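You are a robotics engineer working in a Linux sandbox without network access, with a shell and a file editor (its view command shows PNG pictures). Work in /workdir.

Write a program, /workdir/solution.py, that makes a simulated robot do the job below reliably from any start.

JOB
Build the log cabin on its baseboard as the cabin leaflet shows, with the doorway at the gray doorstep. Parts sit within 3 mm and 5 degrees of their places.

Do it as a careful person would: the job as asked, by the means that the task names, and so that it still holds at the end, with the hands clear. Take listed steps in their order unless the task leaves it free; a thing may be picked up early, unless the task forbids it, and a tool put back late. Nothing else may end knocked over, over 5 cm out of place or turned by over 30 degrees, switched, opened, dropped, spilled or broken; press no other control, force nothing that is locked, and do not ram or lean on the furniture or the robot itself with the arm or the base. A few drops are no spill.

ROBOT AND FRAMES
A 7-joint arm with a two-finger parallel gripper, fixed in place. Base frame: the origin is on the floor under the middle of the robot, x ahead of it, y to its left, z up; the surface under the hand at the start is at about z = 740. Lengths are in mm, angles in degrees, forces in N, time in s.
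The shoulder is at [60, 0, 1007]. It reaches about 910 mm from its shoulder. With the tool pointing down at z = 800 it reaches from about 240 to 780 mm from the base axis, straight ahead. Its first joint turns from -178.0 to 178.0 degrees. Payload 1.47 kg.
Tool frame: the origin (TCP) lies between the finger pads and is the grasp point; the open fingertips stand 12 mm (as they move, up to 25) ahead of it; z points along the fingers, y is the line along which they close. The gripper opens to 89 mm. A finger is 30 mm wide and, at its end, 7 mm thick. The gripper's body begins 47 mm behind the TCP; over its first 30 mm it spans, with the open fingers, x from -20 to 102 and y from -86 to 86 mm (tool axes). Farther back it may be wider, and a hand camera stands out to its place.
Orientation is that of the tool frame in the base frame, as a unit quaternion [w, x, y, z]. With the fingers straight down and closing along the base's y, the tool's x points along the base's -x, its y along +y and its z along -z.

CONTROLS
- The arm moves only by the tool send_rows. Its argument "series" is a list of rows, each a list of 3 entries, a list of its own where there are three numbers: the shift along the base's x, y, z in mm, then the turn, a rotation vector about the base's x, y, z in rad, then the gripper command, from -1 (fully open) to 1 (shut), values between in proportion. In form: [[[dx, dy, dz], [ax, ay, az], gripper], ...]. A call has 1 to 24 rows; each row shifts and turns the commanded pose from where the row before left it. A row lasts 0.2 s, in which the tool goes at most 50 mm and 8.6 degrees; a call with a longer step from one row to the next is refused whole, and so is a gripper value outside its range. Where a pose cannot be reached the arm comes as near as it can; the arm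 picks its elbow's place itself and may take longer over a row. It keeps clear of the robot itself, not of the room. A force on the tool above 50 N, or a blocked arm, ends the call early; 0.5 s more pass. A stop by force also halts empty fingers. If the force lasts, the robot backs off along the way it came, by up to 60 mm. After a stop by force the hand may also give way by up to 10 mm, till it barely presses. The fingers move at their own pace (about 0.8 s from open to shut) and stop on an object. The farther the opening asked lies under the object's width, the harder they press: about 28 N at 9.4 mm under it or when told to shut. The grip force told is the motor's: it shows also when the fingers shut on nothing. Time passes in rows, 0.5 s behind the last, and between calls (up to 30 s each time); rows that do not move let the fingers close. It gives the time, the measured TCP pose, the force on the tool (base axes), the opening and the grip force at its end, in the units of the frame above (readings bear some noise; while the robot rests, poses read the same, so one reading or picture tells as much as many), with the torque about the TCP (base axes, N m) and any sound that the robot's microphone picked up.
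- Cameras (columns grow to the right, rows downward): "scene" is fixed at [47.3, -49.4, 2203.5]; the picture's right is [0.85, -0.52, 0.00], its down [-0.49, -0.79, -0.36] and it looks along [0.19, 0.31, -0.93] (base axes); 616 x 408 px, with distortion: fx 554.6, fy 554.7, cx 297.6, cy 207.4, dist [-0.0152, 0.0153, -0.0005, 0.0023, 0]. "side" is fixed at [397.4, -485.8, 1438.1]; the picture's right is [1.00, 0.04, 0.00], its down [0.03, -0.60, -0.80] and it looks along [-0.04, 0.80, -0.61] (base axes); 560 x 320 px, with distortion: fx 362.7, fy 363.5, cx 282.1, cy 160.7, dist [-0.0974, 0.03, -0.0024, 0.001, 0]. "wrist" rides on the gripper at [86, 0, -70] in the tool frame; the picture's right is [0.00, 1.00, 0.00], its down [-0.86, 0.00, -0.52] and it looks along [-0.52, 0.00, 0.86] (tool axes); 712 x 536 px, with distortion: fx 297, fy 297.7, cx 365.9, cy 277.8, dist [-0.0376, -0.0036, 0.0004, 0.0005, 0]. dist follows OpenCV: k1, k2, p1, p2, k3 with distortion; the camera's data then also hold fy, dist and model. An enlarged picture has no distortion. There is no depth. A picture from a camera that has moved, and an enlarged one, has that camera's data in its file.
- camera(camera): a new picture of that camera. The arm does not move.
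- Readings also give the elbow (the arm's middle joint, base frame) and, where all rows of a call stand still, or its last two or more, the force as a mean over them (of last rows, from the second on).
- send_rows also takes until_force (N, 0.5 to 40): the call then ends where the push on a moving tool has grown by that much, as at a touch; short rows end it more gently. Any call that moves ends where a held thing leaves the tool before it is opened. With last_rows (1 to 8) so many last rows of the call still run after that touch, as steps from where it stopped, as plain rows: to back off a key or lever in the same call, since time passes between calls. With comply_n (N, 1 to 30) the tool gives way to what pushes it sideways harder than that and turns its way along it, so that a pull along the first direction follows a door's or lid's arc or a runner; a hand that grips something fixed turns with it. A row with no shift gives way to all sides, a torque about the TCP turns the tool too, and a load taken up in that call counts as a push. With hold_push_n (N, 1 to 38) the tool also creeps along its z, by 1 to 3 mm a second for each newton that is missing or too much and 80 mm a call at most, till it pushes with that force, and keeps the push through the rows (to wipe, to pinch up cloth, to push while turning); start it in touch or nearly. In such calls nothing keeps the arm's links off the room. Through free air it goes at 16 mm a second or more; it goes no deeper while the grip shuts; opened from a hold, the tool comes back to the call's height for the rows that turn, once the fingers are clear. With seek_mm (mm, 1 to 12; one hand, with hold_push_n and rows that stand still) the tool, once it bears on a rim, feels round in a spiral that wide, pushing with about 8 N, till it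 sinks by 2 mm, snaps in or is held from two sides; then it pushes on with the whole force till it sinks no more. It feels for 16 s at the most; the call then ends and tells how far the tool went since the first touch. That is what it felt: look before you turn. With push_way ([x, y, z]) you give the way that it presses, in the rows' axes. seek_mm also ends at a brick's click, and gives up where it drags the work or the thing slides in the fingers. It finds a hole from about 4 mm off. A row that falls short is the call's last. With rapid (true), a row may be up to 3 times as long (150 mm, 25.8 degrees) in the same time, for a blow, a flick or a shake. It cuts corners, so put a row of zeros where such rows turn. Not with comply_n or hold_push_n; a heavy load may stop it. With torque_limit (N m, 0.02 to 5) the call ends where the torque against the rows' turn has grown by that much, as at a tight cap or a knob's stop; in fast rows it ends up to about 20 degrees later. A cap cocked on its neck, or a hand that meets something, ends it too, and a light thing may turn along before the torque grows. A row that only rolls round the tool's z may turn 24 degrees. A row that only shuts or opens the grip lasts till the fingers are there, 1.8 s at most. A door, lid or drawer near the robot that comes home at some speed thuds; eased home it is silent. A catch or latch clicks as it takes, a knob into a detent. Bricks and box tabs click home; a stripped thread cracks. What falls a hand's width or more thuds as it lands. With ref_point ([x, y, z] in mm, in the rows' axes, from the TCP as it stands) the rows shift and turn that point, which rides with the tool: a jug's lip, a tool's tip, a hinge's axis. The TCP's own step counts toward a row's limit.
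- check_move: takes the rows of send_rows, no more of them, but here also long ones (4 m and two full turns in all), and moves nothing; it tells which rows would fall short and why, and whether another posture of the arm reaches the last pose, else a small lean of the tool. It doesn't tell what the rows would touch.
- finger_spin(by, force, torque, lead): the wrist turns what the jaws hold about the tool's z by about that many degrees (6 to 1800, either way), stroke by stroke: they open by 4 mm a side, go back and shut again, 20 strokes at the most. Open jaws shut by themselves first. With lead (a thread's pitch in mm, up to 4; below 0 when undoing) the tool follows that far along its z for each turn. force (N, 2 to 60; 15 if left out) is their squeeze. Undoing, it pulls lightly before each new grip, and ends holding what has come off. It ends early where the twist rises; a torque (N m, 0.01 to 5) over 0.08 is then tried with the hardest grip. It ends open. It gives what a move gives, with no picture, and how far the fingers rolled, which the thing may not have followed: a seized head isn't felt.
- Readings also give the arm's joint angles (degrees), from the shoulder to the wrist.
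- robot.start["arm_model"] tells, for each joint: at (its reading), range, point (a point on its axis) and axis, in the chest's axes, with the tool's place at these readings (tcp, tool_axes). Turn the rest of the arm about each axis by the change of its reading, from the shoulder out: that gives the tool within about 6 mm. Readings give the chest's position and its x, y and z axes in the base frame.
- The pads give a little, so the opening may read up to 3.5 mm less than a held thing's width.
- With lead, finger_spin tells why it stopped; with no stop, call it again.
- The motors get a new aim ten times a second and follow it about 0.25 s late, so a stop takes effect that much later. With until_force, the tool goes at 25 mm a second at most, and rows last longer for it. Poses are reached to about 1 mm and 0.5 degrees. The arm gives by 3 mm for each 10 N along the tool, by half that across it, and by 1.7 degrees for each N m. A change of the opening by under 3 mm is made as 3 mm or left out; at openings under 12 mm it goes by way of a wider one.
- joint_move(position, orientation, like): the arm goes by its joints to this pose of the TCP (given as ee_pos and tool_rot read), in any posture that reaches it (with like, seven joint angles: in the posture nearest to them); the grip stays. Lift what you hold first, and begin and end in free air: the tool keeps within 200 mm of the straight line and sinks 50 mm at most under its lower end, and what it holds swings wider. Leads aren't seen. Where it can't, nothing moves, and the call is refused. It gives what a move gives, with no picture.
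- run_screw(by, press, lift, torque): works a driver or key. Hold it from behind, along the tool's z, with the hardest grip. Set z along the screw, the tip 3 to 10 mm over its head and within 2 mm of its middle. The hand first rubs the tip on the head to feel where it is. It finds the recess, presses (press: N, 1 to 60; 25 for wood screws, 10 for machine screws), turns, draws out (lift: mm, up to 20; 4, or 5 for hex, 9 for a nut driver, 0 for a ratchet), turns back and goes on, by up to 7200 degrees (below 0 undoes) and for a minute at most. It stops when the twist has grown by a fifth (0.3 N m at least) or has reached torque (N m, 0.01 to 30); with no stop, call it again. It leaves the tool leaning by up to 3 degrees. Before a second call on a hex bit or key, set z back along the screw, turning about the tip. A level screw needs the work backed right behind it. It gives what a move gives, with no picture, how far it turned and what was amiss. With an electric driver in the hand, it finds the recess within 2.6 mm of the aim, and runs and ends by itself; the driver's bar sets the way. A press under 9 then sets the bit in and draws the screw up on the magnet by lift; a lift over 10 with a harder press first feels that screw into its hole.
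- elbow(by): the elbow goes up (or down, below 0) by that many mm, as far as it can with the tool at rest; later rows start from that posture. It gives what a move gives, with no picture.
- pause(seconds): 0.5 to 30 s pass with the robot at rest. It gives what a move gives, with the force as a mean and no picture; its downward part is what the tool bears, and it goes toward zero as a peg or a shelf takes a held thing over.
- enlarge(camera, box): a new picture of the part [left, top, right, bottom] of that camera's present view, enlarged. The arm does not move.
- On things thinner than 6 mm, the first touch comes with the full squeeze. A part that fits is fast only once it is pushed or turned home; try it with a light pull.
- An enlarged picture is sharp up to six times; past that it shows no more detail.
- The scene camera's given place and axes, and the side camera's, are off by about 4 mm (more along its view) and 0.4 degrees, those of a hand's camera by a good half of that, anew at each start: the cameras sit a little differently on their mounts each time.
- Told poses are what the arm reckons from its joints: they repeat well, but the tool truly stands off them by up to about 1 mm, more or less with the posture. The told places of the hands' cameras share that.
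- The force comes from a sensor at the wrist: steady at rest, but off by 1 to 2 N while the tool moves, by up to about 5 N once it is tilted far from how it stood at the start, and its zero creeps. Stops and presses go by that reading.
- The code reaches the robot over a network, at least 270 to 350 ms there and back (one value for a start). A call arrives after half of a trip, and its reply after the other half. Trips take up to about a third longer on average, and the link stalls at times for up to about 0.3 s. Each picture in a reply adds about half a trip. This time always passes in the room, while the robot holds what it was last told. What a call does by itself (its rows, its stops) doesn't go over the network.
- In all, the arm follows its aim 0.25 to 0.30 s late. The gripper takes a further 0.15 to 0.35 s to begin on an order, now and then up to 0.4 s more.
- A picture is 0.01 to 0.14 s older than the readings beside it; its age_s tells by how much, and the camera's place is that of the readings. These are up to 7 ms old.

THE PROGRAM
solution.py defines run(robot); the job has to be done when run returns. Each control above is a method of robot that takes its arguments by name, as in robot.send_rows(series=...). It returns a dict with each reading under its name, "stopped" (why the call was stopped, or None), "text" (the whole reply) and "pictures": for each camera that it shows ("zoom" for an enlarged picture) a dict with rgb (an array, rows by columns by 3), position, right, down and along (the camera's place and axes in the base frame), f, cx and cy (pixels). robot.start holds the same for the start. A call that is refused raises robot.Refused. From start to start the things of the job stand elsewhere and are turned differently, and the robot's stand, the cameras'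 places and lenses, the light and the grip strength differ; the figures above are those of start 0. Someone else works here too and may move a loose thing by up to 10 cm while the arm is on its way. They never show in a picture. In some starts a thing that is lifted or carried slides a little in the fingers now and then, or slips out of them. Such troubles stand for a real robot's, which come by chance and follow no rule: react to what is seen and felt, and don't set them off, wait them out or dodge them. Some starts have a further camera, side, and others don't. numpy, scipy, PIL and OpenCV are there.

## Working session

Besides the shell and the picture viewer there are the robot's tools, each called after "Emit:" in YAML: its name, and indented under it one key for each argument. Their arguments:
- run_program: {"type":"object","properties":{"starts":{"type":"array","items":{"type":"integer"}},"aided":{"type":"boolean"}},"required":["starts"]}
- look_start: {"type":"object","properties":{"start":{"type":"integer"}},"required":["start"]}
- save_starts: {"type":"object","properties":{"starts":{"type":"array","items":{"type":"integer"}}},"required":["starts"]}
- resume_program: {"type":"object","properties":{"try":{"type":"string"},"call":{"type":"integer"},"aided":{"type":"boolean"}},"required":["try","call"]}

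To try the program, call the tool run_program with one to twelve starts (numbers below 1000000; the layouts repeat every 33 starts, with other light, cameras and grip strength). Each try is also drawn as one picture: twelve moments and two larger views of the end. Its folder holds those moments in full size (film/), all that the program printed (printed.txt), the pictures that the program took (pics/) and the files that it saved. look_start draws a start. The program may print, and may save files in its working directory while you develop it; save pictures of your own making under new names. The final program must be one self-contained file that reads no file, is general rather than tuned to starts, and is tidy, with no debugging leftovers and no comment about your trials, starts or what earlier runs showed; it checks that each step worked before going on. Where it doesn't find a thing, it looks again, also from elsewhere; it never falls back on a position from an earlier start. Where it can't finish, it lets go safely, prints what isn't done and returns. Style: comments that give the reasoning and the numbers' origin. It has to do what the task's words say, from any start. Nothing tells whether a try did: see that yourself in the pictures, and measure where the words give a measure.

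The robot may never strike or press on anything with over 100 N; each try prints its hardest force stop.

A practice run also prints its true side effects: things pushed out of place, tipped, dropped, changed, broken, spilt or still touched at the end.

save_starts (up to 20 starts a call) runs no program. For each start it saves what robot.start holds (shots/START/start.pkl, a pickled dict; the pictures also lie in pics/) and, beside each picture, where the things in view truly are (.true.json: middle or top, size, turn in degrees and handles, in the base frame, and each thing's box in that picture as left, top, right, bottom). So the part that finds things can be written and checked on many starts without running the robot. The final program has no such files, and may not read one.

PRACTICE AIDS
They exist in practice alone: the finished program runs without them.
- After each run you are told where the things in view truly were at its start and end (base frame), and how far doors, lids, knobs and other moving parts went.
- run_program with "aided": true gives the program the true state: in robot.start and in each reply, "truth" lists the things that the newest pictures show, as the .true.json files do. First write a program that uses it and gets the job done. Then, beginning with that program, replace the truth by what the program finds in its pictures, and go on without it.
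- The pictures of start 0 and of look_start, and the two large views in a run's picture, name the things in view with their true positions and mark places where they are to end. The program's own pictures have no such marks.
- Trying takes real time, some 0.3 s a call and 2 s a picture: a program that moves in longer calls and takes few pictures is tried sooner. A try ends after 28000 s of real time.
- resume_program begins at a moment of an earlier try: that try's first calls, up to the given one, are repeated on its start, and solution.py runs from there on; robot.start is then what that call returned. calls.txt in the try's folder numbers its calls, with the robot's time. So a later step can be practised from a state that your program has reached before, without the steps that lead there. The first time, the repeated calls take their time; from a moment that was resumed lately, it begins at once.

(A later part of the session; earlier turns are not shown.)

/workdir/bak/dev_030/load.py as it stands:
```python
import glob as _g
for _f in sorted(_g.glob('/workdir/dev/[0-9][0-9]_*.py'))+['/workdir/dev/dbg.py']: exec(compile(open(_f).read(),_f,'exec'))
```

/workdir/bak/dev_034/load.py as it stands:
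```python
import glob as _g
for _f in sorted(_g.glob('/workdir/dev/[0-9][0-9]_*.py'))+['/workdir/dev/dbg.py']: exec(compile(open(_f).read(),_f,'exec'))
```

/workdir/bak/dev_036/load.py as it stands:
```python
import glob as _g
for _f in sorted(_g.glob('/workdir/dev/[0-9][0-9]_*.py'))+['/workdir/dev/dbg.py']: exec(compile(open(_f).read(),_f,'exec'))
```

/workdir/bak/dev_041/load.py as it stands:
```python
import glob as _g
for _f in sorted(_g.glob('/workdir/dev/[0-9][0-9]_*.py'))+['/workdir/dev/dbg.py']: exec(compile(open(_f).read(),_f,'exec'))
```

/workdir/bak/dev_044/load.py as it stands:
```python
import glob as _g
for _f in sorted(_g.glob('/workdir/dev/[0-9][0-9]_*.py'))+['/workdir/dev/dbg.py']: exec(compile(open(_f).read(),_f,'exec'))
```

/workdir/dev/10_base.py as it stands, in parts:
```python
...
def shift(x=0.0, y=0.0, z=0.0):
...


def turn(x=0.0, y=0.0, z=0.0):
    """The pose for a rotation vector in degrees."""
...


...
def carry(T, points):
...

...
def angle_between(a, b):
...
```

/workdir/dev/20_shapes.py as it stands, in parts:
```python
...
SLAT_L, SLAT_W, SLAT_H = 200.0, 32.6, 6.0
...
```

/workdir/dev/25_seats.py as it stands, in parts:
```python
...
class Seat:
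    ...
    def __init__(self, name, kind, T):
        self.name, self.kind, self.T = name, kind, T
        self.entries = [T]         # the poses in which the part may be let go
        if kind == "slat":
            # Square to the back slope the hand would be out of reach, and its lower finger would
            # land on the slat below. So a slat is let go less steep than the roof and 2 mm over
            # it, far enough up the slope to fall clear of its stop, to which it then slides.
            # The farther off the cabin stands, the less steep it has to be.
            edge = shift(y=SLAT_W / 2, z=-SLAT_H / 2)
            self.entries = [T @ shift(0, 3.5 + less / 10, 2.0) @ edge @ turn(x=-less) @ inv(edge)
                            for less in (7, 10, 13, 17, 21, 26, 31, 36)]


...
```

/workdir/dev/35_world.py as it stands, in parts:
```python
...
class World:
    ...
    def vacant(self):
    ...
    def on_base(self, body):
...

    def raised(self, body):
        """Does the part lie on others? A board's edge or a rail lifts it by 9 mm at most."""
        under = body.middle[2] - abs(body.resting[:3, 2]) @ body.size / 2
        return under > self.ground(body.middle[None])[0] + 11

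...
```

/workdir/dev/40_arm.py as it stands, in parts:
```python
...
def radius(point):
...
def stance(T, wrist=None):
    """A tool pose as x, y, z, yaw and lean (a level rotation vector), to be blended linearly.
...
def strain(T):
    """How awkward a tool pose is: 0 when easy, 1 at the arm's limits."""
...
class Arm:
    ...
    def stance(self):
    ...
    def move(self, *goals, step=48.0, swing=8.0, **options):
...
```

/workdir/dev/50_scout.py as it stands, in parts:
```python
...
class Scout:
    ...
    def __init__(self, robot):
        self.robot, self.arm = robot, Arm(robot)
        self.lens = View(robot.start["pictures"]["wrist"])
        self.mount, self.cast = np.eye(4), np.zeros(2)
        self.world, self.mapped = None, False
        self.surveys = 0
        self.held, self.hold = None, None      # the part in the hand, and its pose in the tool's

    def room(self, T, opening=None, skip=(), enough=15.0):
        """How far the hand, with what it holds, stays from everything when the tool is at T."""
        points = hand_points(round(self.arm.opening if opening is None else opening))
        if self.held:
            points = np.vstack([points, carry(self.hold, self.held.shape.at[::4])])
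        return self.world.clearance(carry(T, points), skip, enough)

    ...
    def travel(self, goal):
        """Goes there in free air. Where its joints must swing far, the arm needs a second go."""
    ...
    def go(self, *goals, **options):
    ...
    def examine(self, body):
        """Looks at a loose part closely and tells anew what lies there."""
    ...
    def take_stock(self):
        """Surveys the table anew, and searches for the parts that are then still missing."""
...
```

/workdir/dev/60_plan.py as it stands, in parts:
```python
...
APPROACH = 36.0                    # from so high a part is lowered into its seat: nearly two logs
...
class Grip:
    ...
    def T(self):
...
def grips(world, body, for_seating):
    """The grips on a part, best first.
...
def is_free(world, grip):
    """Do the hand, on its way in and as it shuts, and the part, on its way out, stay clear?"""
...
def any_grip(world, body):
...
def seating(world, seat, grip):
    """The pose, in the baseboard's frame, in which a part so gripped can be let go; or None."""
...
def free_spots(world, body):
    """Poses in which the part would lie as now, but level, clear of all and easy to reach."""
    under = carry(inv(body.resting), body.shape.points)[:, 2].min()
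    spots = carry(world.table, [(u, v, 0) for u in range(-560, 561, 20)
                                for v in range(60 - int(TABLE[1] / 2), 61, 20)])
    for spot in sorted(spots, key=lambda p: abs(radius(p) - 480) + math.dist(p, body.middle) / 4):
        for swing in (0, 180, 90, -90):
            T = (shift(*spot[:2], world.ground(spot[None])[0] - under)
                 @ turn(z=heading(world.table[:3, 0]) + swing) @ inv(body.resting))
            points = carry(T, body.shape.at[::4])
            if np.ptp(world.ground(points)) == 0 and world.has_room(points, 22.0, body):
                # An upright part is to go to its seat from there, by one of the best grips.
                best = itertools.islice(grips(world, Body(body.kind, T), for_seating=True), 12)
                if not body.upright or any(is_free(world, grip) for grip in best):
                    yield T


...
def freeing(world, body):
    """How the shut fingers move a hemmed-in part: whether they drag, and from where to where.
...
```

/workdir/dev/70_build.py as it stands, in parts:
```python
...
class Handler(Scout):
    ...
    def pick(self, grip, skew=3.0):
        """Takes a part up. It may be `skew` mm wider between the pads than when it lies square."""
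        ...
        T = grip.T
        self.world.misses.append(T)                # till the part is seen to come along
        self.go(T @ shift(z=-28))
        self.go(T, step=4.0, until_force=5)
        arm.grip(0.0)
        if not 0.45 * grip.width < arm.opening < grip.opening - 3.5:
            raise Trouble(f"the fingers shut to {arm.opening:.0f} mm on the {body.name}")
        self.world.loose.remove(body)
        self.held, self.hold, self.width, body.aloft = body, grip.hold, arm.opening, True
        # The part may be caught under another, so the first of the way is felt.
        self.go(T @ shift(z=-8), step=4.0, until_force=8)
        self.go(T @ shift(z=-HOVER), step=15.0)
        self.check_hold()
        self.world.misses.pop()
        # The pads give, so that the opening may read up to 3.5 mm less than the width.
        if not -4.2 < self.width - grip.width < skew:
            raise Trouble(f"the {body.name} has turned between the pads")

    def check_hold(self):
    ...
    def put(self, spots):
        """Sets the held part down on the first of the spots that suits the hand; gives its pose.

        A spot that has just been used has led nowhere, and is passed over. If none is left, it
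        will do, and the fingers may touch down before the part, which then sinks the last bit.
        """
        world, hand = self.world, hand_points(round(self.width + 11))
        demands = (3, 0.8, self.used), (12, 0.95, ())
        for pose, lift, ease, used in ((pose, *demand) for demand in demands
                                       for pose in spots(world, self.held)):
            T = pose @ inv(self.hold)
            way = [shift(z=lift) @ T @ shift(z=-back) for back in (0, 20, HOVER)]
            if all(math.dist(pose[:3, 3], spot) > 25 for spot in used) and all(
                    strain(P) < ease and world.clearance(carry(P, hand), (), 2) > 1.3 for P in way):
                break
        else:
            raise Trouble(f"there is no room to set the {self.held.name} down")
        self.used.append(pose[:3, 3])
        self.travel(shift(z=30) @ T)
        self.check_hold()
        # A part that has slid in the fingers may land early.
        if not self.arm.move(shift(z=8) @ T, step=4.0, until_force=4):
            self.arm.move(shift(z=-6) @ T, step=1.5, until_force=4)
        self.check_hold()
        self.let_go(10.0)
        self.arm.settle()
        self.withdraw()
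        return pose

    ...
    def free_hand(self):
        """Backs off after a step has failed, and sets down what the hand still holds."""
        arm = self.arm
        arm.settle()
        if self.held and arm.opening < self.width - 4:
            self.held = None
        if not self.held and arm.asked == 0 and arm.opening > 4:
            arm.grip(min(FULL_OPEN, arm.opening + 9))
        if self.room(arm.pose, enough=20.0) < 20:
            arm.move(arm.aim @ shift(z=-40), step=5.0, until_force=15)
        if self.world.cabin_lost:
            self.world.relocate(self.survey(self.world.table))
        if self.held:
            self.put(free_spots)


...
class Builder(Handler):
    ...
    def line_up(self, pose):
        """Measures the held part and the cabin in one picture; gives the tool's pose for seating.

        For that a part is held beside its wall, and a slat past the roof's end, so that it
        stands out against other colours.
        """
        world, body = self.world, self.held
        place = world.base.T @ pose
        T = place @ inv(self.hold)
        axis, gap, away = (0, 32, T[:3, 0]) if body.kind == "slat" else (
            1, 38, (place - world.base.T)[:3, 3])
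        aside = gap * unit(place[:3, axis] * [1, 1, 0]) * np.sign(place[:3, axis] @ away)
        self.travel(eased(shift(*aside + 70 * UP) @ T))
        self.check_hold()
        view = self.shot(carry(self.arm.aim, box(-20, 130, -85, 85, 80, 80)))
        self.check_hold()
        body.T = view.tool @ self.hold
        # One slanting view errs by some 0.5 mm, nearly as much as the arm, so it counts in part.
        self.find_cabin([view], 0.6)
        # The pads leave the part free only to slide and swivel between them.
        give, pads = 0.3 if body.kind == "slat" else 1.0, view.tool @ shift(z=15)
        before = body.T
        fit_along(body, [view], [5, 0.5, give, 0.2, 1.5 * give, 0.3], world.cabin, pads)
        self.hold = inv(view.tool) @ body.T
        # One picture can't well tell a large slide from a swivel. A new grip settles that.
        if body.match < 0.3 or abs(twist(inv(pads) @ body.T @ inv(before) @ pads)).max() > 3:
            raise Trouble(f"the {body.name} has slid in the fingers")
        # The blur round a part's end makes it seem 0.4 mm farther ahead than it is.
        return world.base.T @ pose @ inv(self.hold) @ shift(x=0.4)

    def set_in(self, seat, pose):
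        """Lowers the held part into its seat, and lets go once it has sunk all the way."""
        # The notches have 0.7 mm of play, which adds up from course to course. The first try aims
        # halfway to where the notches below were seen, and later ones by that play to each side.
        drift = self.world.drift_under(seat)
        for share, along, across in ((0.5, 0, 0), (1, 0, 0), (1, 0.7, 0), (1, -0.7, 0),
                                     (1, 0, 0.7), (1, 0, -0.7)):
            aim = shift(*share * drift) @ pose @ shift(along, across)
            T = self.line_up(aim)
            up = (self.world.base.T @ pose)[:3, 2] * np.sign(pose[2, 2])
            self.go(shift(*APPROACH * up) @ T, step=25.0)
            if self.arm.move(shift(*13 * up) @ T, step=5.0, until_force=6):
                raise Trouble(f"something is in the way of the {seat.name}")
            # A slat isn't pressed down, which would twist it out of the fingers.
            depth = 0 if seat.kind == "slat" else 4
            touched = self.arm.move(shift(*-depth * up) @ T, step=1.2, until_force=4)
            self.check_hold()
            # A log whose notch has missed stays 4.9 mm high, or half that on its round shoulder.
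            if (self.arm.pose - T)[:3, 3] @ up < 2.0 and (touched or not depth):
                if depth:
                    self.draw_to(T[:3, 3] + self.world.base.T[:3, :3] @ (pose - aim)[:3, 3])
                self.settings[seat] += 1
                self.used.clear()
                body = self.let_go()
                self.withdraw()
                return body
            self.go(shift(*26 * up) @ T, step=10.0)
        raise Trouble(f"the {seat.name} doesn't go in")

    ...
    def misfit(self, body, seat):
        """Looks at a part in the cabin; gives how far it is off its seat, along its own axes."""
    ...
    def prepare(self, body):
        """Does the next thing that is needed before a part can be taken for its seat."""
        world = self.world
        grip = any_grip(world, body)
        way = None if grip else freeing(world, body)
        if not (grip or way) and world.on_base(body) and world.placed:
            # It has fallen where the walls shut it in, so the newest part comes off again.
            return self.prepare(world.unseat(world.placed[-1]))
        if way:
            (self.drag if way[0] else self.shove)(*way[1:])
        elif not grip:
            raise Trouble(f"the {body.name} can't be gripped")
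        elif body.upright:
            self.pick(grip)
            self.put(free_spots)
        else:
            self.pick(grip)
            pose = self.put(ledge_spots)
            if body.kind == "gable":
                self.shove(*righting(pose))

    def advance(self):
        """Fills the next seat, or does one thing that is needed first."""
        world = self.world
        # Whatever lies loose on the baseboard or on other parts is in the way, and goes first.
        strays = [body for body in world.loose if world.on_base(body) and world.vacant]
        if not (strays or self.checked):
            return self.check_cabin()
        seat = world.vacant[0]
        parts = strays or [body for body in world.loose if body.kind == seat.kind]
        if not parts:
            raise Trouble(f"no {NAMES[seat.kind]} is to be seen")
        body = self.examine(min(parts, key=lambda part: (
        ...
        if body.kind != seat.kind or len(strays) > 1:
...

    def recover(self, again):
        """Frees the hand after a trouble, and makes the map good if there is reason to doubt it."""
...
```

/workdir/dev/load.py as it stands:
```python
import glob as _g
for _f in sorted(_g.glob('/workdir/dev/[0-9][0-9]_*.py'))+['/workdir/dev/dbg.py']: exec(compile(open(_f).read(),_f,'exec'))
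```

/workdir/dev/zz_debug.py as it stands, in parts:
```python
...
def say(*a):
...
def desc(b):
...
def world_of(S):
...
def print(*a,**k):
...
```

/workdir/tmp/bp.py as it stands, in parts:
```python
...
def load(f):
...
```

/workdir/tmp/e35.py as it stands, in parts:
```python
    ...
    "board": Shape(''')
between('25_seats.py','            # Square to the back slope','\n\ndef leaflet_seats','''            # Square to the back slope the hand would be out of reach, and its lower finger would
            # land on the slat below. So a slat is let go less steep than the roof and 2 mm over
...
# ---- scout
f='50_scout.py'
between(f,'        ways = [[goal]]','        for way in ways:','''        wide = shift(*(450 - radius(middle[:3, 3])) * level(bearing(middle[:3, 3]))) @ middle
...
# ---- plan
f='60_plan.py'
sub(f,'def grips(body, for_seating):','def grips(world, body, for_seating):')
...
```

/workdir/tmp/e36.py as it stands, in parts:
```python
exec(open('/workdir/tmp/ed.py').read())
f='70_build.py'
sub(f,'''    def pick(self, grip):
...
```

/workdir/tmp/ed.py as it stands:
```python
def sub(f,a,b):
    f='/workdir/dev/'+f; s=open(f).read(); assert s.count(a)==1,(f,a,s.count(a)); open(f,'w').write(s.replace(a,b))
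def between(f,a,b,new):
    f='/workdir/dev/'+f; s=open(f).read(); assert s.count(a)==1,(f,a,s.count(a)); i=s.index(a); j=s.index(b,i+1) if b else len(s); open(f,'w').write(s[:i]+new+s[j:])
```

View /workdir/tmp/a.png

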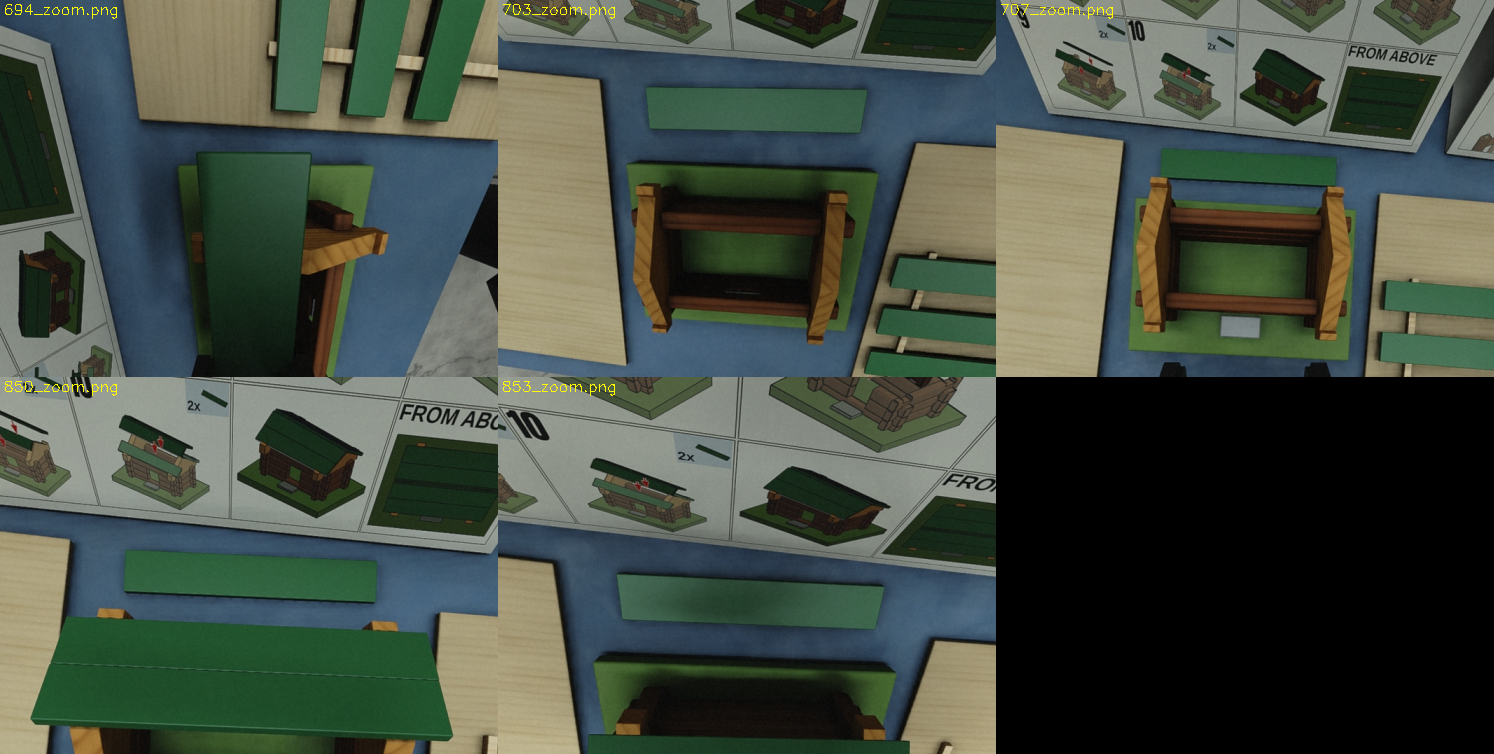

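```bash
cd /workdir; cat > tmp/t60.py <<'E'
exec(open('/workdir/dev/load.py').read())
import re
for run in sorted(glob.glob('runs/04[14]_*')):
    L=open(run+'/log.txt').read()
    out=[]
    for n,name in re.findall(r'(\d+) fetch (\w+ back) roof slat',L):
        w=world_of(run+'/s%04d.pkl'%int(n))
        seat=w.vacant[0]
        b=min([b for b in w.loose if b.kind=='slat'],key=lambda b:radius(b.middle)); b.match=.7
        for g in grips(w,b,True):
            pose=seating(w,seat,g) if is_free(w,g) else None
            if pose is not None:
                e=angle_between(pose[:3,2]*np.sign(pose[2,2]),seat.T[:3,2])
                out.append('%s less %.0f strain %.2f'%(name,e,strain(w.base.T@pose@inv(g.hold)))); break
    print(run,'r %.0f'%radius(w.base.T[:3,3]),out)
w=world_of('runs/044_start80/s0687.pkl')
for b in w.loose:
    b.match=.7; g=any_grip(w,b); print(desc(b),g and (stance(g.T),strain(g.T)))
print(carry(inv(w.base.T),[l.points for l in w.lumps][0]).round())
for l in w.lumps: print(carry(inv(w.base.T),l.points)[::2].round().tolist())
for l in w.boards: print(carry(inv(w.base.T),l.points)[::2].round().tolist())
E
python3 tmp/t60.py; grep -n LEAFLET_LEAN dev/*.py
```

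```text
runs/041_start66 r 465 ['lower back less 7 strain 0.00', 'upper back less 7 strain 0.00']
runs/041_start67 r 518 ['lower back less 7 strain 0.40', 'upper back less 7 strain 0.00']
runs/041_start68 r 435 ['lower back less 7 strain 0.00', 'upper back less 7 strain 0.00']
runs/041_start69 r 537 ['lower back less 7 strain 0.52', 'upper back less 7 strain 0.08']
runs/041_start70 r 537 []
runs/041_start71 r 529 ['lower back less 7 strain 0.54', 'upper back less 7 strain 0.08']
runs/041_start72 r 544 ['lower back less 13 strain 0.34', 'upper back less 7 strain 0.42']
runs/041_start73 r 351 ['lower back less 7 strain 0.00', 'upper back less 7 strain 0.00']
runs/041_start74 r 498 ['lower back less 7 strain 0.00', 'upper back less 7 strain 0.00']
runs/041_start75 r 466 ['lower back less 7 strain 0.00', 'upper back less 7 strain 0.00']
runs/041_start76 r 464 ['lower back less 7 strain 0.00', 'upper back less 7 strain 0.00']
runs/044_start70 r 464 []
runs/044_start77 r 409 ['lower back less 7 strain 0.00', 'upper back less 7 strain 0.00']
runs/044_start78 r 461 ['lower back less 7 strain 0.00', 'upper back less 7 strain 0.00']
runs/044_start79 r 477 ['lower back less 7 strain 0.00', 'upper back less 7 strain 0.00']
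runs/044_start80 r 586 ['lower back less 21 strain 0.40', 'lower back less 21 strain 0.39', 'lower back less 21 strain 0.39', 'upper back less 17 strain 0.31']
runs/044_start81 r 553 ['lower back less 13 strain 0.37', 'upper back less 7 strain 0.44']
runs/044_start82 r 548 ['lower back less 13 strain 0.33', 'upper back less 7 strain 0.40']
runs/044_start83 r 529 ['lower back less 10 strain 0.28', 'upper back less 7 strain 0.08']
runs/044_start84 r 461 ['lower back less 7 strain 0.00', 'upper back less 7 strain 0.00']
runs/044_start85 r 571 ['lower back less 17 strain 0.37', 'upper back less 10 strain 0.54']
runs/044_start86 r 554 ['lower back less 13 strain 0.42', 'upper back less 7 strain 0.49']
runs/044_start87 r 463 ['lower back less 7 strain 0.00', 'upper back less 7 strain 0.00', 'upper back less 7 strain 0.00', 'upper back less 7 strain 0.00']
slat [503.6 552.8 743. ] yaw -40.8 pitch 0.0 roll 0.0 m 0.70 None
slat [564.5 234.6 760.1] yaw -42.9 pitch -0.0 roll 0.0 m 0.70 (array([573.31, 226.45, 783.07, -42.9 ,   0.  ,   0.  ]), 0.0)
slat [525.6 192.9 760. ] yaw -42.8 pitch -0.0 roll 0.0 m 0.70 (array([534.42, 184.71, 783.06, -42.79,   0.  ,   0.  ]), 0.0)
slat [603.4 276.5 760.1] yaw -42.9 pitch -0.0 roll 0.0 m 0.70 (array([612.19, 268.35, 783.07, -42.87,   0.  ,  -0.  ]), 0.0)
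[[ 200.  250.  -21.]
 [ 212.  422.  280.]
 [ 189.  260.  -21.]
 [ 201.  432.  280.]
 [-209.  339.  -21.]
 [-197.  511.  280.]
 [-221.  331.  -21.]
 [-209.  503.  280.]
 [-229.  178.  -21.]
 [-217.  350.  279.]
 [-218.  168.  -21.]
 [-206.  341.  279.]
 [ 181.  149.  -21.]
 [ 193.  321.  280.]
 [ 193.  157.  -21.]
 [ 205.  329.  280.]]
[[200.0, 250.0, -21.0], [189.0, 260.0, -21.0], [-209.0, 339.0, -21.0], [-221.0, 331.0, -21.0], [-229.0, 178.0, -21.0], [-218.0, 168.0, -21.0], [181.0, 149.0, -21.0], [193.0, 157.0, -21.0]]
[[651.0, 254.0, -20.0], [236.0, 256.0, -21.0], [224.0, 248.0, -21.0], [224.0, 164.0, -21.0], [238.0, 148.0, -21.0], [636.0, 120.0, -21.0], [642.0, 122.0, -21.0]]
[[-332.0, 264.0, -21.0], [-362.0, 341.0, -21.0], [-384.0, 370.0, -21.0], [-524.0, 305.0, -21.0], [-518.0, 268.0, -21.0], [-492.0, 245.0, -21.0], [-376.0, 237.0, -21.0]]
[[-451.0, -157.0, -22.0], [-430.0, 162.0, -21.0], [-162.0, -176.0, -22.0], [-141.0, 142.0, -21.0]]
[[141.0, -219.0, -21.0], [151.0, 100.0, -21.0], [431.0, -228.0, -21.0], [441.0, 91.0, -21.0]]
dev/35_world.py:5:LEAFLET_LEAN = 30.0                # the leaflets lean back by 33 degrees or more
dev/35_world.py:216:                corners = [(x, y + z * math.tan(math.radians(LEAFLET_LEAN)), z)
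```

```bash
cd /workdir; cat > tmp/t61.py <<'E'
exec(open('/workdir/dev/load.py').read())
w=world_of('runs/044_start80/s0784.pkl')
b=[b for b in w.loose if b.kind=='slat'][0]; b.match=.7
while w.placed:
    g=any_grip(w,b); f=None if g else freeing(w,b)
    print(len(w.placed),g and (stance(g.T),strain(g.T)),f and (f[0],stance(f[1]),stance(f[2])),flush=True)
    if g: break
    w.placed.pop()
E
time python3 tmp/t61.py; cat dev/res.sh; grep "fetch lower back" runs/044_start77/log.txt runs/044_start84/log.txt; ls tmp/*.py | tail -70 | tr '\n' ' '; cat tmp/chaos.py
```

```text
19 None None
18 None None
17 None None
16 None (True, array([503.61, 552.77, 774.3 , -40.82,  -0.  ,   0.  ]), array([497.07, 545.2 , 774.3 , -40.82,  -0.  ,   0.  ]))
15 None (True, array([503.61, 552.77, 774.3 , -40.82,  -0.  ,   0.  ]), array([497.07, 545.2 , 774.3 , -40.82,  -0.  ,   0.  ]))
14 None (True, array([503.61, 552.77, 774.3 , -40.82,  -0.  ,   0.  ]), array([497.07, 545.2 , 774.3 , -40.82,  -0.  ,   0.  ]))
13 None (True, array([503.61, 552.77, 774.3 , -40.82,  -0.  ,   0.  ]), array([497.07, 545.2 , 774.3 , -40.82,  -0.  ,   0.  ]))
12 None (True, array([503.61, 552.77, 774.3 , -40.82,  -0.  ,   0.  ]), array([497.07, 545.2 , 774.3 , -40.82,  -0.  ,   0.  ]))
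11 None (True, array([503.61, 552.77, 774.3 , -40.82,  -0.  ,   0.  ]), array([497.07, 545.2 , 774.3 , -40.82,  -0.  ,   0.  ]))
10 None (True, array([503.61, 552.77, 774.3 , -40.82,  -0.  ,   0.  ]), array([497.07, 545.2 , 774.3 , -40.82,  -0.  ,   0.  ]))
9 None (True, array([503.61, 552.77, 774.3 , -40.82,  -0.  ,   0.  ]), array([497.07, 545.2 , 774.3 , -40.82,  -0.  ,   0.  ]))
8 None (True, array([503.61, 552.77, 774.3 , -40.82,  -0.  ,   0.  ]), array([497.07, 545.2 , 774.3 , -40.82,  -0.  ,   0.  ]))
7 None (True, array([503.61, 552.77, 774.3 , -40.82,  -0.  ,   0.  ]), array([497.07, 545.2 , 774.3 , -40.82,  -0.  ,   0.  ]))
6 None (True, array([503.61, 552.77, 774.3 , -40.82,  -0.  ,   0.  ]), array([497.07, 545.2 , 774.3 , -40.82,  -0.  ,   0.  ]))
5 (array([465.77, 585.46, 767.06, -40.82,  -0.  ,  -0.  ]), np.float64(0.8915934714117887)) None
#!/bin/bash
# usage: res.sh runs/NNN_startS call [extra files] -> solution.py that resumes from the saved state
cd /workdir; f=$(printf "%s/s%04d.pkl" $1 $2); shift; shift
echo "RESUME='$(base64 -w0 $f)'" > tmp/resume.py; dev/mk.sh dev/zz_debug.py tmp/resume.py "$@"
runs/044_start77/log.txt:656 fetch lower back roof slat
runs/044_start84/log.txt:679 fetch lower back roof slat
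tmp/bp.py tmp/chaos.py tmp/dr.py tmp/e35.py tmp/e36.py tmp/ed.py tmp/less.py tmp/m.py tmp/mkworld.py tmp/mont.py tmp/p.py tmp/pfit.py tmp/pfit2.py tmp/resume.py tmp/st.py tmp/t1.py tmp/t10.py tmp/t11.py tmp/t12.py tmp/t13.py tmp/t14.py tmp/t15.py tmp/t16.py tmp/t17.py tmp/t2.py tmp/t20.py tmp/t21.py tmp/t22.py tmp/t23.py tmp/t3.py tmp/t30.py tmp/t31.py tmp/t32.py tmp/t33.py tmp/t34.py tmp/t35.py tmp/t36.py tmp/t37.py tmp/t4.py tmp/t40.py tmp/t41.py tmp/t42.py tmp/t43.py tmp/t44.py tmp/t45.py tmp/t46.py tmp/t5.py tmp/t50.py tmp/t51.py tmp/t52.py tmp/t53.py tmp/t54.py tmp/t55.py tmp/t56.py tmp/t57.py tmp/t58.py tmp/t6.py tmp/t60.py tmp/t61.py tmp/t7.py tmp/t8.py tmp/t9.py tmp/x1.py tmp/x2.py tmp/x3.py tmp/x4.py tmp/x5.py tmp/x6.py tmp/x7.py tmp/x9.py CH_P=0.7; CH_KINDS=("gable","slat")
_set_in=Builder.set_in
def set_in(self,seat,pose):
    if not hasattr(self,'chaos'):
        self.chaos=set(); self.rng=np.random.default_rng(int(abs(self.world.base.T[0,3]*1000))+CH_SEED)
    if seat.name not in self.chaos and (CH_KINDS is None or seat.kind in CH_KINDS):
        self.chaos.add(seat.name)
        if self.rng.random()<CH_P:
            T=self.line_up(pose); A=self.arm.aim
            if self.rng.random()<.5: G=blend(A,shift(z=22)@T,self.rng.uniform(0,1))
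            else:
                p=carry(self.world.base.T,[self.rng.uniform(-90,90),self.rng.uniform(-55,55),0]); G=A.copy(); G[:2,3]=p[:2]
                G=eased(shift(z=15)@G); G=posed(stance(G)+[0,0,0,self.rng.uniform(-40,40),0,0])
            if strain(G)<.9 and self.room(G)>3: self.travel(G)
            say(self.robot.n,'DROP',seat.name,carry(inv(self.world.base.T)@self.arm.pose,self.hold[:3,3]))
            self.arm.grip(self.width+14); self.arm.settle(); self.arm.move(shift(z=25)@self.arm.aim); self.arm.grip(0.0)
            raise Trouble('chaos drop')
    return _set_in(self,seat,pose)
Builder.set_in=set_in
CH_SEED=0
real	0m58.919s
user	0m58.718s
sys	0m0.059s
```

```bash
cd /workdir; python3 - <<'E'
exec(open('/workdir/tmp/ed.py').read())
sub('25_seats.py','''            # it, far enough up the slope to fall clear of its stop, to which it then slides.
            # The farther off the cabin stands, the less steep it has to be.
            edge = shift(y=SLAT_W / 2, z=-SLAT_H / 2)
            self.entries = [T @ shift(0, 3.5 + less / 10, 2.0) @ edge @ turn(x=-less) @ inv(edge)
                            for less in (7, 10, 13, 17, 21, 26, 31, 36)]
''','''            # it, and then slides down to its stop. The farther off the cabin stands, the less steep
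            # it has to be, and the farther up: its lower edge follows the opening finger by 4.5 mm
            # and drifts by a third of a millimetre for each degree that it falls.
            edge = shift(y=SLAT_W / 2, z=-SLAT_H / 2)
            self.entries = [T @ shift(0, min(10.0, 1 + 0.45 * less), 2.0)
                            @ edge @ turn(x=-less) @ inv(edge)
                            for less in (7, 10, 13, 17, 21, 26, 31, 36)]
''')
sub('50_scout.py','''        self.held, self.hold = None, None      # the part in the hand, and its pose in the tool's
''','''        self.held, self.hold = None, None      # the part in the hand, and its pose in the tool's
        self.droop = 0.0                       # how much lower than that it may have come to hang
''')
sub('50_scout.py','''            points = np.vstack([points, carry(self.hold, self.held.shape.at[::4])])
''','''            part = carry(self.hold, self.held.shape.at[::4])
            points = np.vstack([points, part, part - self.droop * T[2, :3]])
''')
sub('70_build.py','''        self.held, self.hold, self.width, body.aloft = body, grip.hold, arm.opening, True
''','''        self.held, self.hold, self.width, body.aloft = body, grip.hold, arm.opening, True
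        # The usual clearance allows for a log to slide down the pads. A gable reaches 38 mm up
        # between them, and can slide 25 mm farther without falling out.
        self.droop = 25.0 if body.kind == "gable" and body.upright else 0.0
''')
sub('70_build.py','''        self.travel(shift(z=30) @ T)
        self.check_hold()
''','''        self.travel(shift(z=30 + self.droop) @ T)
        self.check_hold()
''')
sub('70_build.py','''        if self.room(arm.pose, enough=20.0) < 20:
            arm.move(arm.aim @ shift(z=-40), step=5.0, until_force=15)
''','''        self.droop = 40.0                          # the part may have slid or swivelled unseen
        for _ in range(3):
            if self.room(arm.pose, enough=20.0) < 20:
                arm.move(arm.aim @ shift(z=-30), step=5.0, until_force=15)
''')
sub('70_build.py','''        # One picture can't well tell a large slide from a swivel. A new grip settles that.
        if body.match < 0.3 or''','''        # A part that sits as it was taken shows half of its outline or more. One picture can't well
        # tell a large slide from a swivel; a new grip settles that.
        if body.match < 0.45 or''')
sub('70_build.py','''            self.go(shift(*APPROACH * up) @ T, step=25.0)
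''','''            self.go(shift(*(APPROACH + self.droop) * up) @ T, step=25.0)
''')
sub('35_world.py','''    def raised(self, body):''','''    def behind_cabin(self, point):
        x, y, _ = carry(inv(self.base.T), point)
        return abs(x) < self.base.shape.high[0] and 0 < y < 220

    @property
    def strays(self):
        """The loose parts on the baseboard, and needed ones behind it, which walls would hem in."""
        return [body for body in self.loose if self.on_base(body)
                or self.behind_cabin(body.middle) and body.kind not in self.surplus]

    def raised(self, body):''')
sub('70_build.py','''        if not (grip or way) and world.on_base(body) and world.placed:
''','''        if not (grip or way) and body in world.strays and world.placed:
''')
sub('70_build.py','''        # Whatever lies loose on the baseboard or on other parts is in the way, and goes first.
        strays = [body for body in world.loose if world.on_base(body) and world.vacant]
''','''        # Whatever lies loose by the cabin or on other parts is in the way, and goes first.
        strays = world.strays if world.vacant else []
''')
sub('60_plan.py','''    for spot in sorted(spots, key=lambda p: abs(radius(p) - 480) + math.dist(p, body.middle) / 4):
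''','''    spots = [spot for spot in spots if not world.behind_cabin(spot)]
    for spot in sorted(spots, key=lambda p: abs(radius(p) - 480) + math.dist(p, body.middle) / 4):
''')
E
awk 'length>100{print FILENAME": "FNR}' dev/[0-9]*.py
cat > tmp/rel.py <<'E'
def TEST(b):
    w=b.world; seat=w.vacant[0]; edge = shift(y=SLAT_W / 2, z=-SLAT_H / 2)
    for rep in range(3):
      for less,up in ((21,5.6),(21,10),(31,6.6),(31,10),(13,6.85),(17,8.65),(36,10)):
        seat.entries=[seat.T@shift(0,up,2.0)@edge@turn(x=-less)@inv(edge)]
        for attempt in range(6):
          try:
            parts=w.strays or [x for x in w.loose if x.kind=='slat']
            body=b.examine(min(parts,key=lambda p:radius(p.middle)))
            if w.on_base(body) or not body.upright: b.prepare(body); continue
            for grip in grips(w,body,True):
                pose=seating(w,seat,grip) if is_free(w,grip) else None
                if pose is not None: break
            else: b.prepare(body); continue
            b.pick(grip,skew=.8); body=b.set_in(seat,pose)
            try: say('RESULT',less,up,b.misfit(body,seat).round(1))
            except Trouble as t: say('RESULT',less,up,'FELL'); b.take_stock()
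            break
          except Trouble as t:
            say('TROUBLE',t); b.recover(True)
E
dev/res.sh runs/044_start77 656 tmp/rel.py
```

```text
(no output)
```

Emit:
resume_program:
  try: "044_start77"
  call: 656

```text
start 77: the program ran to its end; ended at 5343 s after 2175 calls; force stops 0; side effects: none; picture: runs/045_start77/film.png
truly, at the start (base frame, mm): cabin baseboard middle [444.0, 115.0, 755.0], turned -87.0 degrees; end wall log middle [253.0, 485.0, 759.0], turned 83.0 degrees; end wall log middle [265.0, 352.0, 759.0], turned -90.0 degrees; doorway log middle [467.0, 263.0, 750.0], turned -2.0 degrees; doorway log middle [515.0, 315.0, 759.0], turned 0.0 degrees; long wall log middle [400.0, 465.0, 759.0], turned -90.0 degrees; end wall log middle [310.0, 498.0, 759.0], turned -90.0 degrees; end wall log middle [310.0, 352.0, 759.0], turned -90.0 degrees; doorway log middle [220.0, -342.0, 747.0], turned 118.0 degrees; doorway log middle [364.0, -334.0, 750.0], turned 2.0 degrees; long wall log middle [445.0, 465.0, 759.0], turned -90.0 degrees; end wall log middle [355.0, 498.0, 759.0], turned -90.0 degrees; end wall log middle [355.0, 352.0, 759.0], turned -90.0 degrees; long wall log middle [490.0, 465.0, 759.0], turned -90.0 degrees; long wall log middle [553.0, 536.0, 759.0], turned -69.0 degrees; cabin gable middle [491.0, -129.0, 775.0], turned -90.0 degrees
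truly, at the end (base frame, mm): cabin baseboard middle [444.0, 115.0, 755.0], turned -87.0 degrees; end wall log middle [300.0, -300.0, 759.0], turned 0.0 degrees; end wall log middle [478.0, 462.0, 759.0], turned 90.0 degrees; doorway log middle [278.0, 300.0, 759.0], turned 180.0 degrees; doorway log middle [418.0, 442.0, 759.0], turned 90.0 degrees; long wall log middle [339.0, 559.0, 759.0], turned 180.0 degrees; end wall log middle [297.0, 480.0, 759.0], turned -180.0 degrees; end wall log middle [479.0, -400.0, 750.0], turned -180.0 degrees; doorway log middle [439.0, -120.0, 759.0], turned -180.0 degrees; doorway log middle [320.0, 220.0, 750.0], turned 90.0 degrees; long wall log middle [338.0, 521.0, 759.0], turned -180.0 degrees; end wall log middle [420.0, -159.0, 759.0], turned 180.0 degrees; end wall log middle [518.0, 401.0, 759.0], turned 90.0 degrees; long wall log middle [302.0, -419.0, 750.0], turned -180.0 degrees; long wall log middle [379.0, -363.0, 750.0], turned -180.0 degrees; cabin gable middle [318.0, 420.0, 775.0], turned 0.0 degrees
 67, in call
           ~~~~~~~~~~~~^^
Refused: it found no way there; nothing moved
```

```bash
cd /workdir; grep -v "examine\|line_up\|   h \|^ee_pos\|^tool_rot" runs/045_start77/log.txt | cut -c1-200 | head -150
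```

```text
674  pick slat [ 267.8 -141.6  760.5] yaw 89.8 pitch -0.0 roll -0.0 m 0.78 hold [-12.   0.  23.] lean 0 open 44.6 -> 32.8
689 == lower back roof slat off 0.43 [1.2 0.4 0.  1.4 0.1 0.2] m 0.77 t 1204
RESULT 21 5.6 [1.2 0.4 0.  1.4 0.1 0.2]
704  pick slat [496.9 120.2 849. ] yaw 93.1 pitch 0.1 roll 31.3 m 0.71 hold [-12.   0.  23.] lean 31 open 44.6 -> 32.8
711  put slat [438.  300.8 752.7] yaw 0.2 pitch 0.0 roll 0.3 m 0.71
727  pick slat [ 325.3 -142.3  760.5] yaw 89.6 pitch -0.0 roll -0.0 m 0.75 hold [-12.   0.  23.] lean 0 open 44.6 -> 32.8
742 == lower back roof slat off 0.34 [0.7 0.6 0.4 1.5 0.1 0.3] m 0.77 t 1299
RESULT 21 10 [0.7 0.6 0.4 1.5 0.1 0.3]
757  pick slat [496.4 119.7 849.2] yaw 93.2 pitch 0.1 roll 31.4 m 0.71 hold [-12.   0.  23.] lean 31 open 44.6 -> 32.8
765  put slat [ 518.5 -139.2  752.8] yaw -89.8 pitch -0.1 roll 0.4 m 0.71
781  pick slat [ 382.  -142.7  760.5] yaw 90.0 pitch 0.0 roll -0.0 m 0.76 hold [-12.   0.  23.] lean 0 open 44.6 -> 32.8
796 == lower back roof slat off 0.36 [1.  0.4 0.  1.4 0.2 0.4] m 0.77 t 1395
RESULT 31 6.6 [1.  0.4 0.  1.4 0.2 0.4]
811  pick slat [496.5 119.7 848.6] yaw 93.3 pitch 0.1 roll 31.3 m 0.72 hold [-12.   0.  23.] lean 31 open 44.6 -> 32.8
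818  put slat [377.8 361.5 752.4] yaw 0.4 pitch -0.1 roll 0.1 m 0.72
835  pick slat [ 439.6 -142.9  760.5] yaw 89.8 pitch 0.0 roll -0.0 m 0.77 hold [-12.   0.  23.] lean 0 open 44.6 -> 32.8
RESULT 31 10 FELL
851  stock: missing {} surplus {}
887  stock done: missing {} surplus {} []
902  pick gable [455.7  40.9 845.8] yaw 3.1 pitch 0.1 roll 0.0 m 0.64 hold [ 0.  -0.  28.2] lean 0 open 34.4 -> 14.4
909  put gable [ 459.  -279.   775.9] yaw 0.5 pitch 0.1 roll 0.1 m 0.64
926  pick gable [447.3 192.3 845.9] yaw 3.0 pitch 0.1 roll 0.0 m 0.65 hold [ 0.  -0.  28.2] lean 0 open 34.4 -> 14.4
934  put gable [318.6 421.3 775.4] yaw 0.3 pitch 0.0 roll -0.1 m 0.65
950  pick long [412.8 114.7 820.2] yaw -86.9 pitch -0.0 roll 0.1 m 0.67 hold [-7.   0.  17.7] lean 0 open 34.4 -> 14.4
958  put long [ 379.2 -361.7  750.7] yaw 0.1 pitch 0.2 roll 0.0 m 0.67
976  pick long [488.4 118.8 820.3] yaw -87.1 pitch -0.0 roll 0.1 m 0.76 hold [-7.   0.  17.7] lean 0 open 34.4 -> 14.4
984  put long [ 300.7 -418.5  750. ] yaw 0.2 pitch 0.0 roll 0.0 m 0.76
1000  pick end [454.9  40.8 810.5] yaw 2.9 pitch 0.1 roll 0.0 m 0.43 hold [ 0.   0.  17.7] lean 0 open 34.4 -> 14.4
1007  put end [ 419.  -158.5  758.8] yaw -0.1 pitch 0.1 roll 0.0 m 0.43
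1023  pick end [447.4 193.  810.5] yaw 3.1 pitch 0.1 roll 0.0 m 0.39 hold [ 0.   0.  17.7] lean 0 open 34.4 -> 14.4
1030  put end [297.2 480.7 759.6] yaw 0.4 pitch -0.1 roll 0.1 m 0.39
1045  pick door [416.6  57.6 800.6] yaw -87.5 pitch -0.0 roll 0.1 m 0.57 hold [13.   0.  17.7] lean 0 open 34.4 -> 14.4
1053  put door [ 438.5 -119.   758.6] yaw 0.4 pitch 0.0 roll -0.1 m 0.57
1069  pick door [411.2 172.1 800.7] yaw 93.8 pitch 0.0 roll -0.1 m 0.53 hold [13.   0.  17.7] lean 0 open 34.4 -> 14.4
1077  put door [417.2 442.2 759.2] yaw -89.9 pitch -0.0 roll 0.2 m 0.53
1093  pick long [488.8 118.8 800.8] yaw -87.3 pitch -0.0 roll 0.1 m 0.75 hold [-7.   0.  17.7] lean 0 open 34.4 -> 14.4
1100  put long [338.1 521.5 759.6] yaw 0.0 pitch 0.0 roll 0.0 m 0.75
1116  pick end [455.   41.5 791. ] yaw 2.6 pitch 0.1 roll 0.0 m 0.44 hold [ 0.   0.  17.7] lean 0 open 34.4 -> 14.4
   unwind 1120 [1.7, 21.4, -66.9, 84.5, 19.5, 87.0, -13.5] [-50.2, 10.6, -1.5, 85.4, 0.5, 84.0, -0.4] clock: 2082.8
1127  put end [ 299.7 -299.5  759.7] yaw -0.1 pitch -0.1 roll -0.2 m 0.44
1143  pick end [448.6 192.5 791. ] yaw 3.6 pitch 0.1 roll 0.0 m 0.45 hold [ 0.   0.  17.7] lean 0 open 34.4 -> 14.4
1150  put end [518.1 401.7 759.8] yaw -89.7 pitch 0.2 roll 0.1 m 0.45
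1165  pick door [416.1  58.2 781.1] yaw -87.1 pitch -0.0 roll 0.1 m 0.61 hold [13.   0.  17.7] lean 0 open 34.4 -> 14.4
1172  put door [277.4 301.3 758.5] yaw -0.2 pitch -0.1 roll -0.2 m 0.61
1187  pick door [410.5 171.9 781.2] yaw 93.3 pitch 0.0 roll -0.1 m 0.56 hold [13.   0.  17.7] lean 0 open 34.4 -> 14.4
1195  put door [319.2 220.7 750.9] yaw -89.6 pitch 0.1 roll 0.1 m 0.56
1210  pick long [488.6 119.5 781.3] yaw -87.3 pitch -0.0 roll 0.1 m 0.74 hold [-7.   0.  17.7] lean 0 open 34.4 -> 14.4
1217  put long [338.7 561.5 759.4] yaw -0.1 pitch 0.2 roll 0.2 m 0.74
1234  pick end [456.1  41.2 771.5] yaw 2.8 pitch 0.1 roll 0.0 m 0.46 hold [ 0.   0.  17.7] lean 0 open 34.4 -> 14.4
1242  put end [ 480.  -399.3  751.2] yaw 0.4 pitch 0.2 roll 0.0 m 0.46
1258  pick end [448.3 192.7 771.5] yaw 3.2 pitch 0.1 roll 0.0 m 0.44 hold [ 0.   0.  17.7] lean 0 open 34.4 -> 14.4
1265  put end [478.2 462.6 759.3] yaw -90.0 pitch -0.0 roll 0.0 m 0.44
TROUBLE the roof slat can't be gripped
1272  stock: missing {} surplus {}
   unwind 1287 [9.2, 27.8, 77.5, 84.1, -27.0, 89.6, 18.3] [65.4, 10.7, 2.1, 85.1, -0.5, 84.3, 0.5] clock: 2450.3
1311  stock done: missing {} surplus {} []
TROUBLE the roof slat can't be gripped
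1318  stock: missing {} surplus {}
1352  stock done: missing {} surplus {} []
TROUBLE the roof slat can't be gripped
1359  stock: missing {} surplus {}
1396  stock done: missing {} surplus {} []
TROUBLE the roof slat can't be gripped
1404  stock: missing {} surplus {}
1440  stock done: missing {} surplus {} []
TROUBLE the roof slat can't be gripped
1448  stock: missing {} surplus {}
   short: from [ 251.1 -168.6 1061.9   -2.    10.8   -8.7] [-44.8, -42.7, -6.3, 137.5, 9.3, 87.8, -48.0] 
   to [ 250.6    9.6 1047.3   -4.    20.5   -8.8] strain 0.79 
   at [ 251.1 -167.2 1062.    -1.9   10.9   -8.6] [-44.7, -43.0, -6.2, 137.6, 9.3, 87.8, -47.9] [1.1, 0.8, 1.7]
   short: from [ 251.1 -167.2 1062.    -1.9   10.9   -8.6] [-44.7, -43.0, -6.2, 137.6, 9.3, 87.8, -47.9] 
   to [ 250.6    9.6 1047.3   -4.    20.5   -8.8] strain 0.79 
   at [ 251.  -165.7 1061.9   -1.9   10.9   -8.6] [-44.7, -43.2, -6.1, 137.8, 9.4, 87.9, -47.7] [1.0, 0.9, 1.6]
   short: from [ 251.  -165.7 1061.9   -1.9   10.9   -8.6] [-44.7, -43.2, -6.1, 137.8, 9.4, 87.9, -47.7] 
   to [ 250.6    9.6 1047.3   -4.    20.5   -8.8] strain 0.79 
   at [ 251.  -165.8 1062.    -1.9   10.9   -8.6] [-44.7, -43.2, -6.1, 137.7, 9.4, 87.9, -47.7] [1.1, 0.9, 1.7]
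   unwind 1460 [-45.8, 11.3, 5.6, 84.6, -1.1, 84.5, 1.0] [-40.7, 10.7, -0.3, 85.3, 0.0, 84.2, 0.1] clock: 2766.7
1486  stock done: missing {} surplus {} []
TROUBLE the roof slat can't be gripped
1493  stock: missing {} surplus {}
   unwind 1507 [-66.0, -19.9, 116.1, 84.7, 17.5, 86.6, -11.9] [60.5, 10.3, 2.2, 85.7, -0.4, 83.8, 0.3] clock: 2859.9
1530  stock done: missing {} surplus {} []
TROUBLE the roof slat can't be gripped
1537  stock: missing {} surplus {}
   short: from [ 225.5  130.7 1061.7    0.5   -1.8  -13.2] [-63.5, -102.8, 22.5, 140.9, 43.1, 126.3, -36.5] 
   to [ 179.2  334.4 1045.4   -0.5    3.   -21.8] strain 0.66 
   at [ 194.6  264.8 1051.    -0.2    1.3  -19. ] [-107.8, -115.6, -14.0, 125.3, 55.0, 173.0, -46.3] [1.0, 0.2, 1.6]
   short: from [ 194.6  264.8 1051.    -0.2    1.3  -19. ] [-107.8, -115.6, -14.0, 125.3, 55.0, 173.0, -46.3] 
   to [ 179.2  334.4 1045.4   -0.5    3.   -21.8] strain 0.01 
   at [ 194.9  264.5 1051.1   -0.2    1.4  -19. ] [-107.8, -115.5, -14.0, 125.4, 55.0, 173.0, -46.4] [0.9, 0.3, 1.6]
   short: from [ 194.9  264.5 1051.1   -0.2    1.4  -19. ] [-107.8, -115.5, -14.0, 125.4, 55.0, 173.0, -46.4] 
   to [ 179.2  334.4 1045.4   -0.5    3.   -21.8] strain 0.01 
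   at [ 194.9  264.5 1051.1   -0.2    1.4  -19. ] [-107.8, -115.6, -14.0, 125.4, 55.0, 173.0, -46.4] [0.8, 0.3, 1.5]
   unwind 1552 [-89.2, -91.3, 28.4, 79.4, 110.7, 149.7, -39.2] [59.5, 10.7, 3.9, 85.3, -0.7, 84.1, 0.4] clock: 2950.3
1576  stock done: missing {} surplus {} []
TROUBLE the roof slat can't be gripped
1583  stock: missing {} surplus {}
1619  stock done: missing {} surplus {} []
TROUBLE the roof slat can't be gripped
1626  stock: missing {} surplus {}
1660  stock done: missing {} surplus {} []
TROUBLE the roof slat can't be gripped
1668  stock: missing {} surplus {}
1706  stock done: missing {} surplus {} []
TROUBLE the roof slat can't be gripped
1714  stock: missing {} surplus {}
1751  stock done: missing {} surplus {} []
TROUBLE the roof slat can't be gripped
1759  stock: missing {} surplus {}
   short: from [ 233.9  140.1 1063.4    0.9   -3.5  -11.7] [-62.6, -100.8, 25.7, 138.3, 43.8, 125.4, -35.2] 
   to [ 180.1  369.9 1045.6    0.9   -3.5  -21.7] strain 0.43 
   at [ 196.8  299.2 1051.1    1.    -3.6  -18.5] [-66.2, -115.6, 18.6, 124.2, 65.4, 142.9, -10.9] [1.4, -0.1, 2.2]
   short: from [ 196.8  299.2 1051.1    1.    -3.6  -18.5] [-66.2, -115.6, 18.6, 124.2, 65.4, 142.9, -10.9] 
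   to [ 180.1  369.9 1045.6    0.9   -3.5  -21.7] strain 0.04 
   at [ 197.   298.8 1051.5    1.    -3.4  -18.4] [-66.2, -115.5, 18.6, 124.4, 65.5, 142.9, -10.9] [1.3, -0.1, 2.2]
   short: from [ 197.   298.8 1051.5    1.    -3.4  -18.4] [-66.2, -115.5, 18.6, 124.4, 65.5, 142.9, -10.9] 
   to [ 180.1  369.9 1045.6    0.9   -3.5  -21.7] strain 0.04 
   at [ 197.   298.9 1051.5    1.    -3.4  -18.4] [-66.2, -115.5, 18.6, 124.4, 65.5, 142.9, -10.9] [1.3, -0.2, 2.2]
   unwind 1774 [-77.6, -84.9, 41.0, 79.0, 95.1, 139.0, -41.7] [62.6, 10.6, 3.1, 85.3, -0.7, 84.1, 0.3] clock: 3363.2
1796  stock done: missing {} surplus {} []
TROUBLE the roof slat can't be gripped
1804  stock: missing {} surplus {}
1840  stock done: missing {} surplus {} []
TROUBLE the roof slat can't be gripped
1848  stock: missing {} surplus {}
   unwind 1862 [-64.0, -19.8, 116.4, 84.6, 17.6, 86.6, -12.0] [62.3, 10.6, 2.6, 85.4, -0.4, 84.2, 0.2] clock: 3531.6
1887  stock done: missing {} surplus {} []
TROUBLE the roof slat can't be gripped
1894  stock: missing {} surplus {}
   short: from [ 212.8  134.7 1057.8    0.6   -2.5  -15.6] [-61.8, -106.9, 20.4, 142.5, 42.6, 127.0, -35.2] 
   to [ 185.9  319.3 1047.    -1.     5.8  -20.6] strain 0.72 
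   at [ 194.9  258.5 1050.4   -0.7    2.6  -18.9] [-107.7, -115.7, -13.3, 127.0, 54.0, 172.5, -47.0] [1.5, 0.1, 1.7]
   short: from [ 194.9  258.5 1050.4   -0.7    2.6  -18.9] [-107.7, -115.7, -13.3, 127.0, 54.0, 172.5, -47.0] 
   to [ 185.9  319.3 1047.    -1.     5.8  -20.6] strain 0.00 
   at [ 195.1  258.3 1050.7   -0.7    2.9  -18.9] [-107.7, -115.6, -13.2, 127.2, 54.0, 172.6, -47.1] [1.6, 0.1, 2.1]
   short: from [ 195.1  258.3 1050.7   -0.7    2.9  -18.9] [-107.7, -115.6, -13.2, 127.2, 54.0, 172.6, -47.1] 
   to [ 185.9  319.3 1047.    -1.     5.8  -20.6] strain 0.00 
   at [ 195.1  258.3 1050.6   -0.7    2.9  -18.9] [-107.7, -115.6, -13.2, 127.2, 54.0, 172.6, -47.1] [1.7, 0.1, 2.0]
   unwind 1910 [-87.3, -89.8, 31.8, 79.3, 106.4, 146.8, -40.5] [59.9, 10.4, 2.7, 85.6, -0.5, 83.9, 0.1] clock: 3624.5
1934  stock done: missing {} surplus {} []
TROUBLE the roof slat can't be gripped
1941  stock: missing {} surplus {}
1976  stock done: missing {} surplus {} []
TROUBLE the roof slat can't be gripped
1983  stock: missing {} surplus {}
2017  stock done: missing {} surplus {} []
TROUBLE the roof slat can't be gripped
2025  stock: missing {} surplus {}
2061  stock done: missing {} surplus {} []
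TROUBLE the roof slat can't be gripped
```

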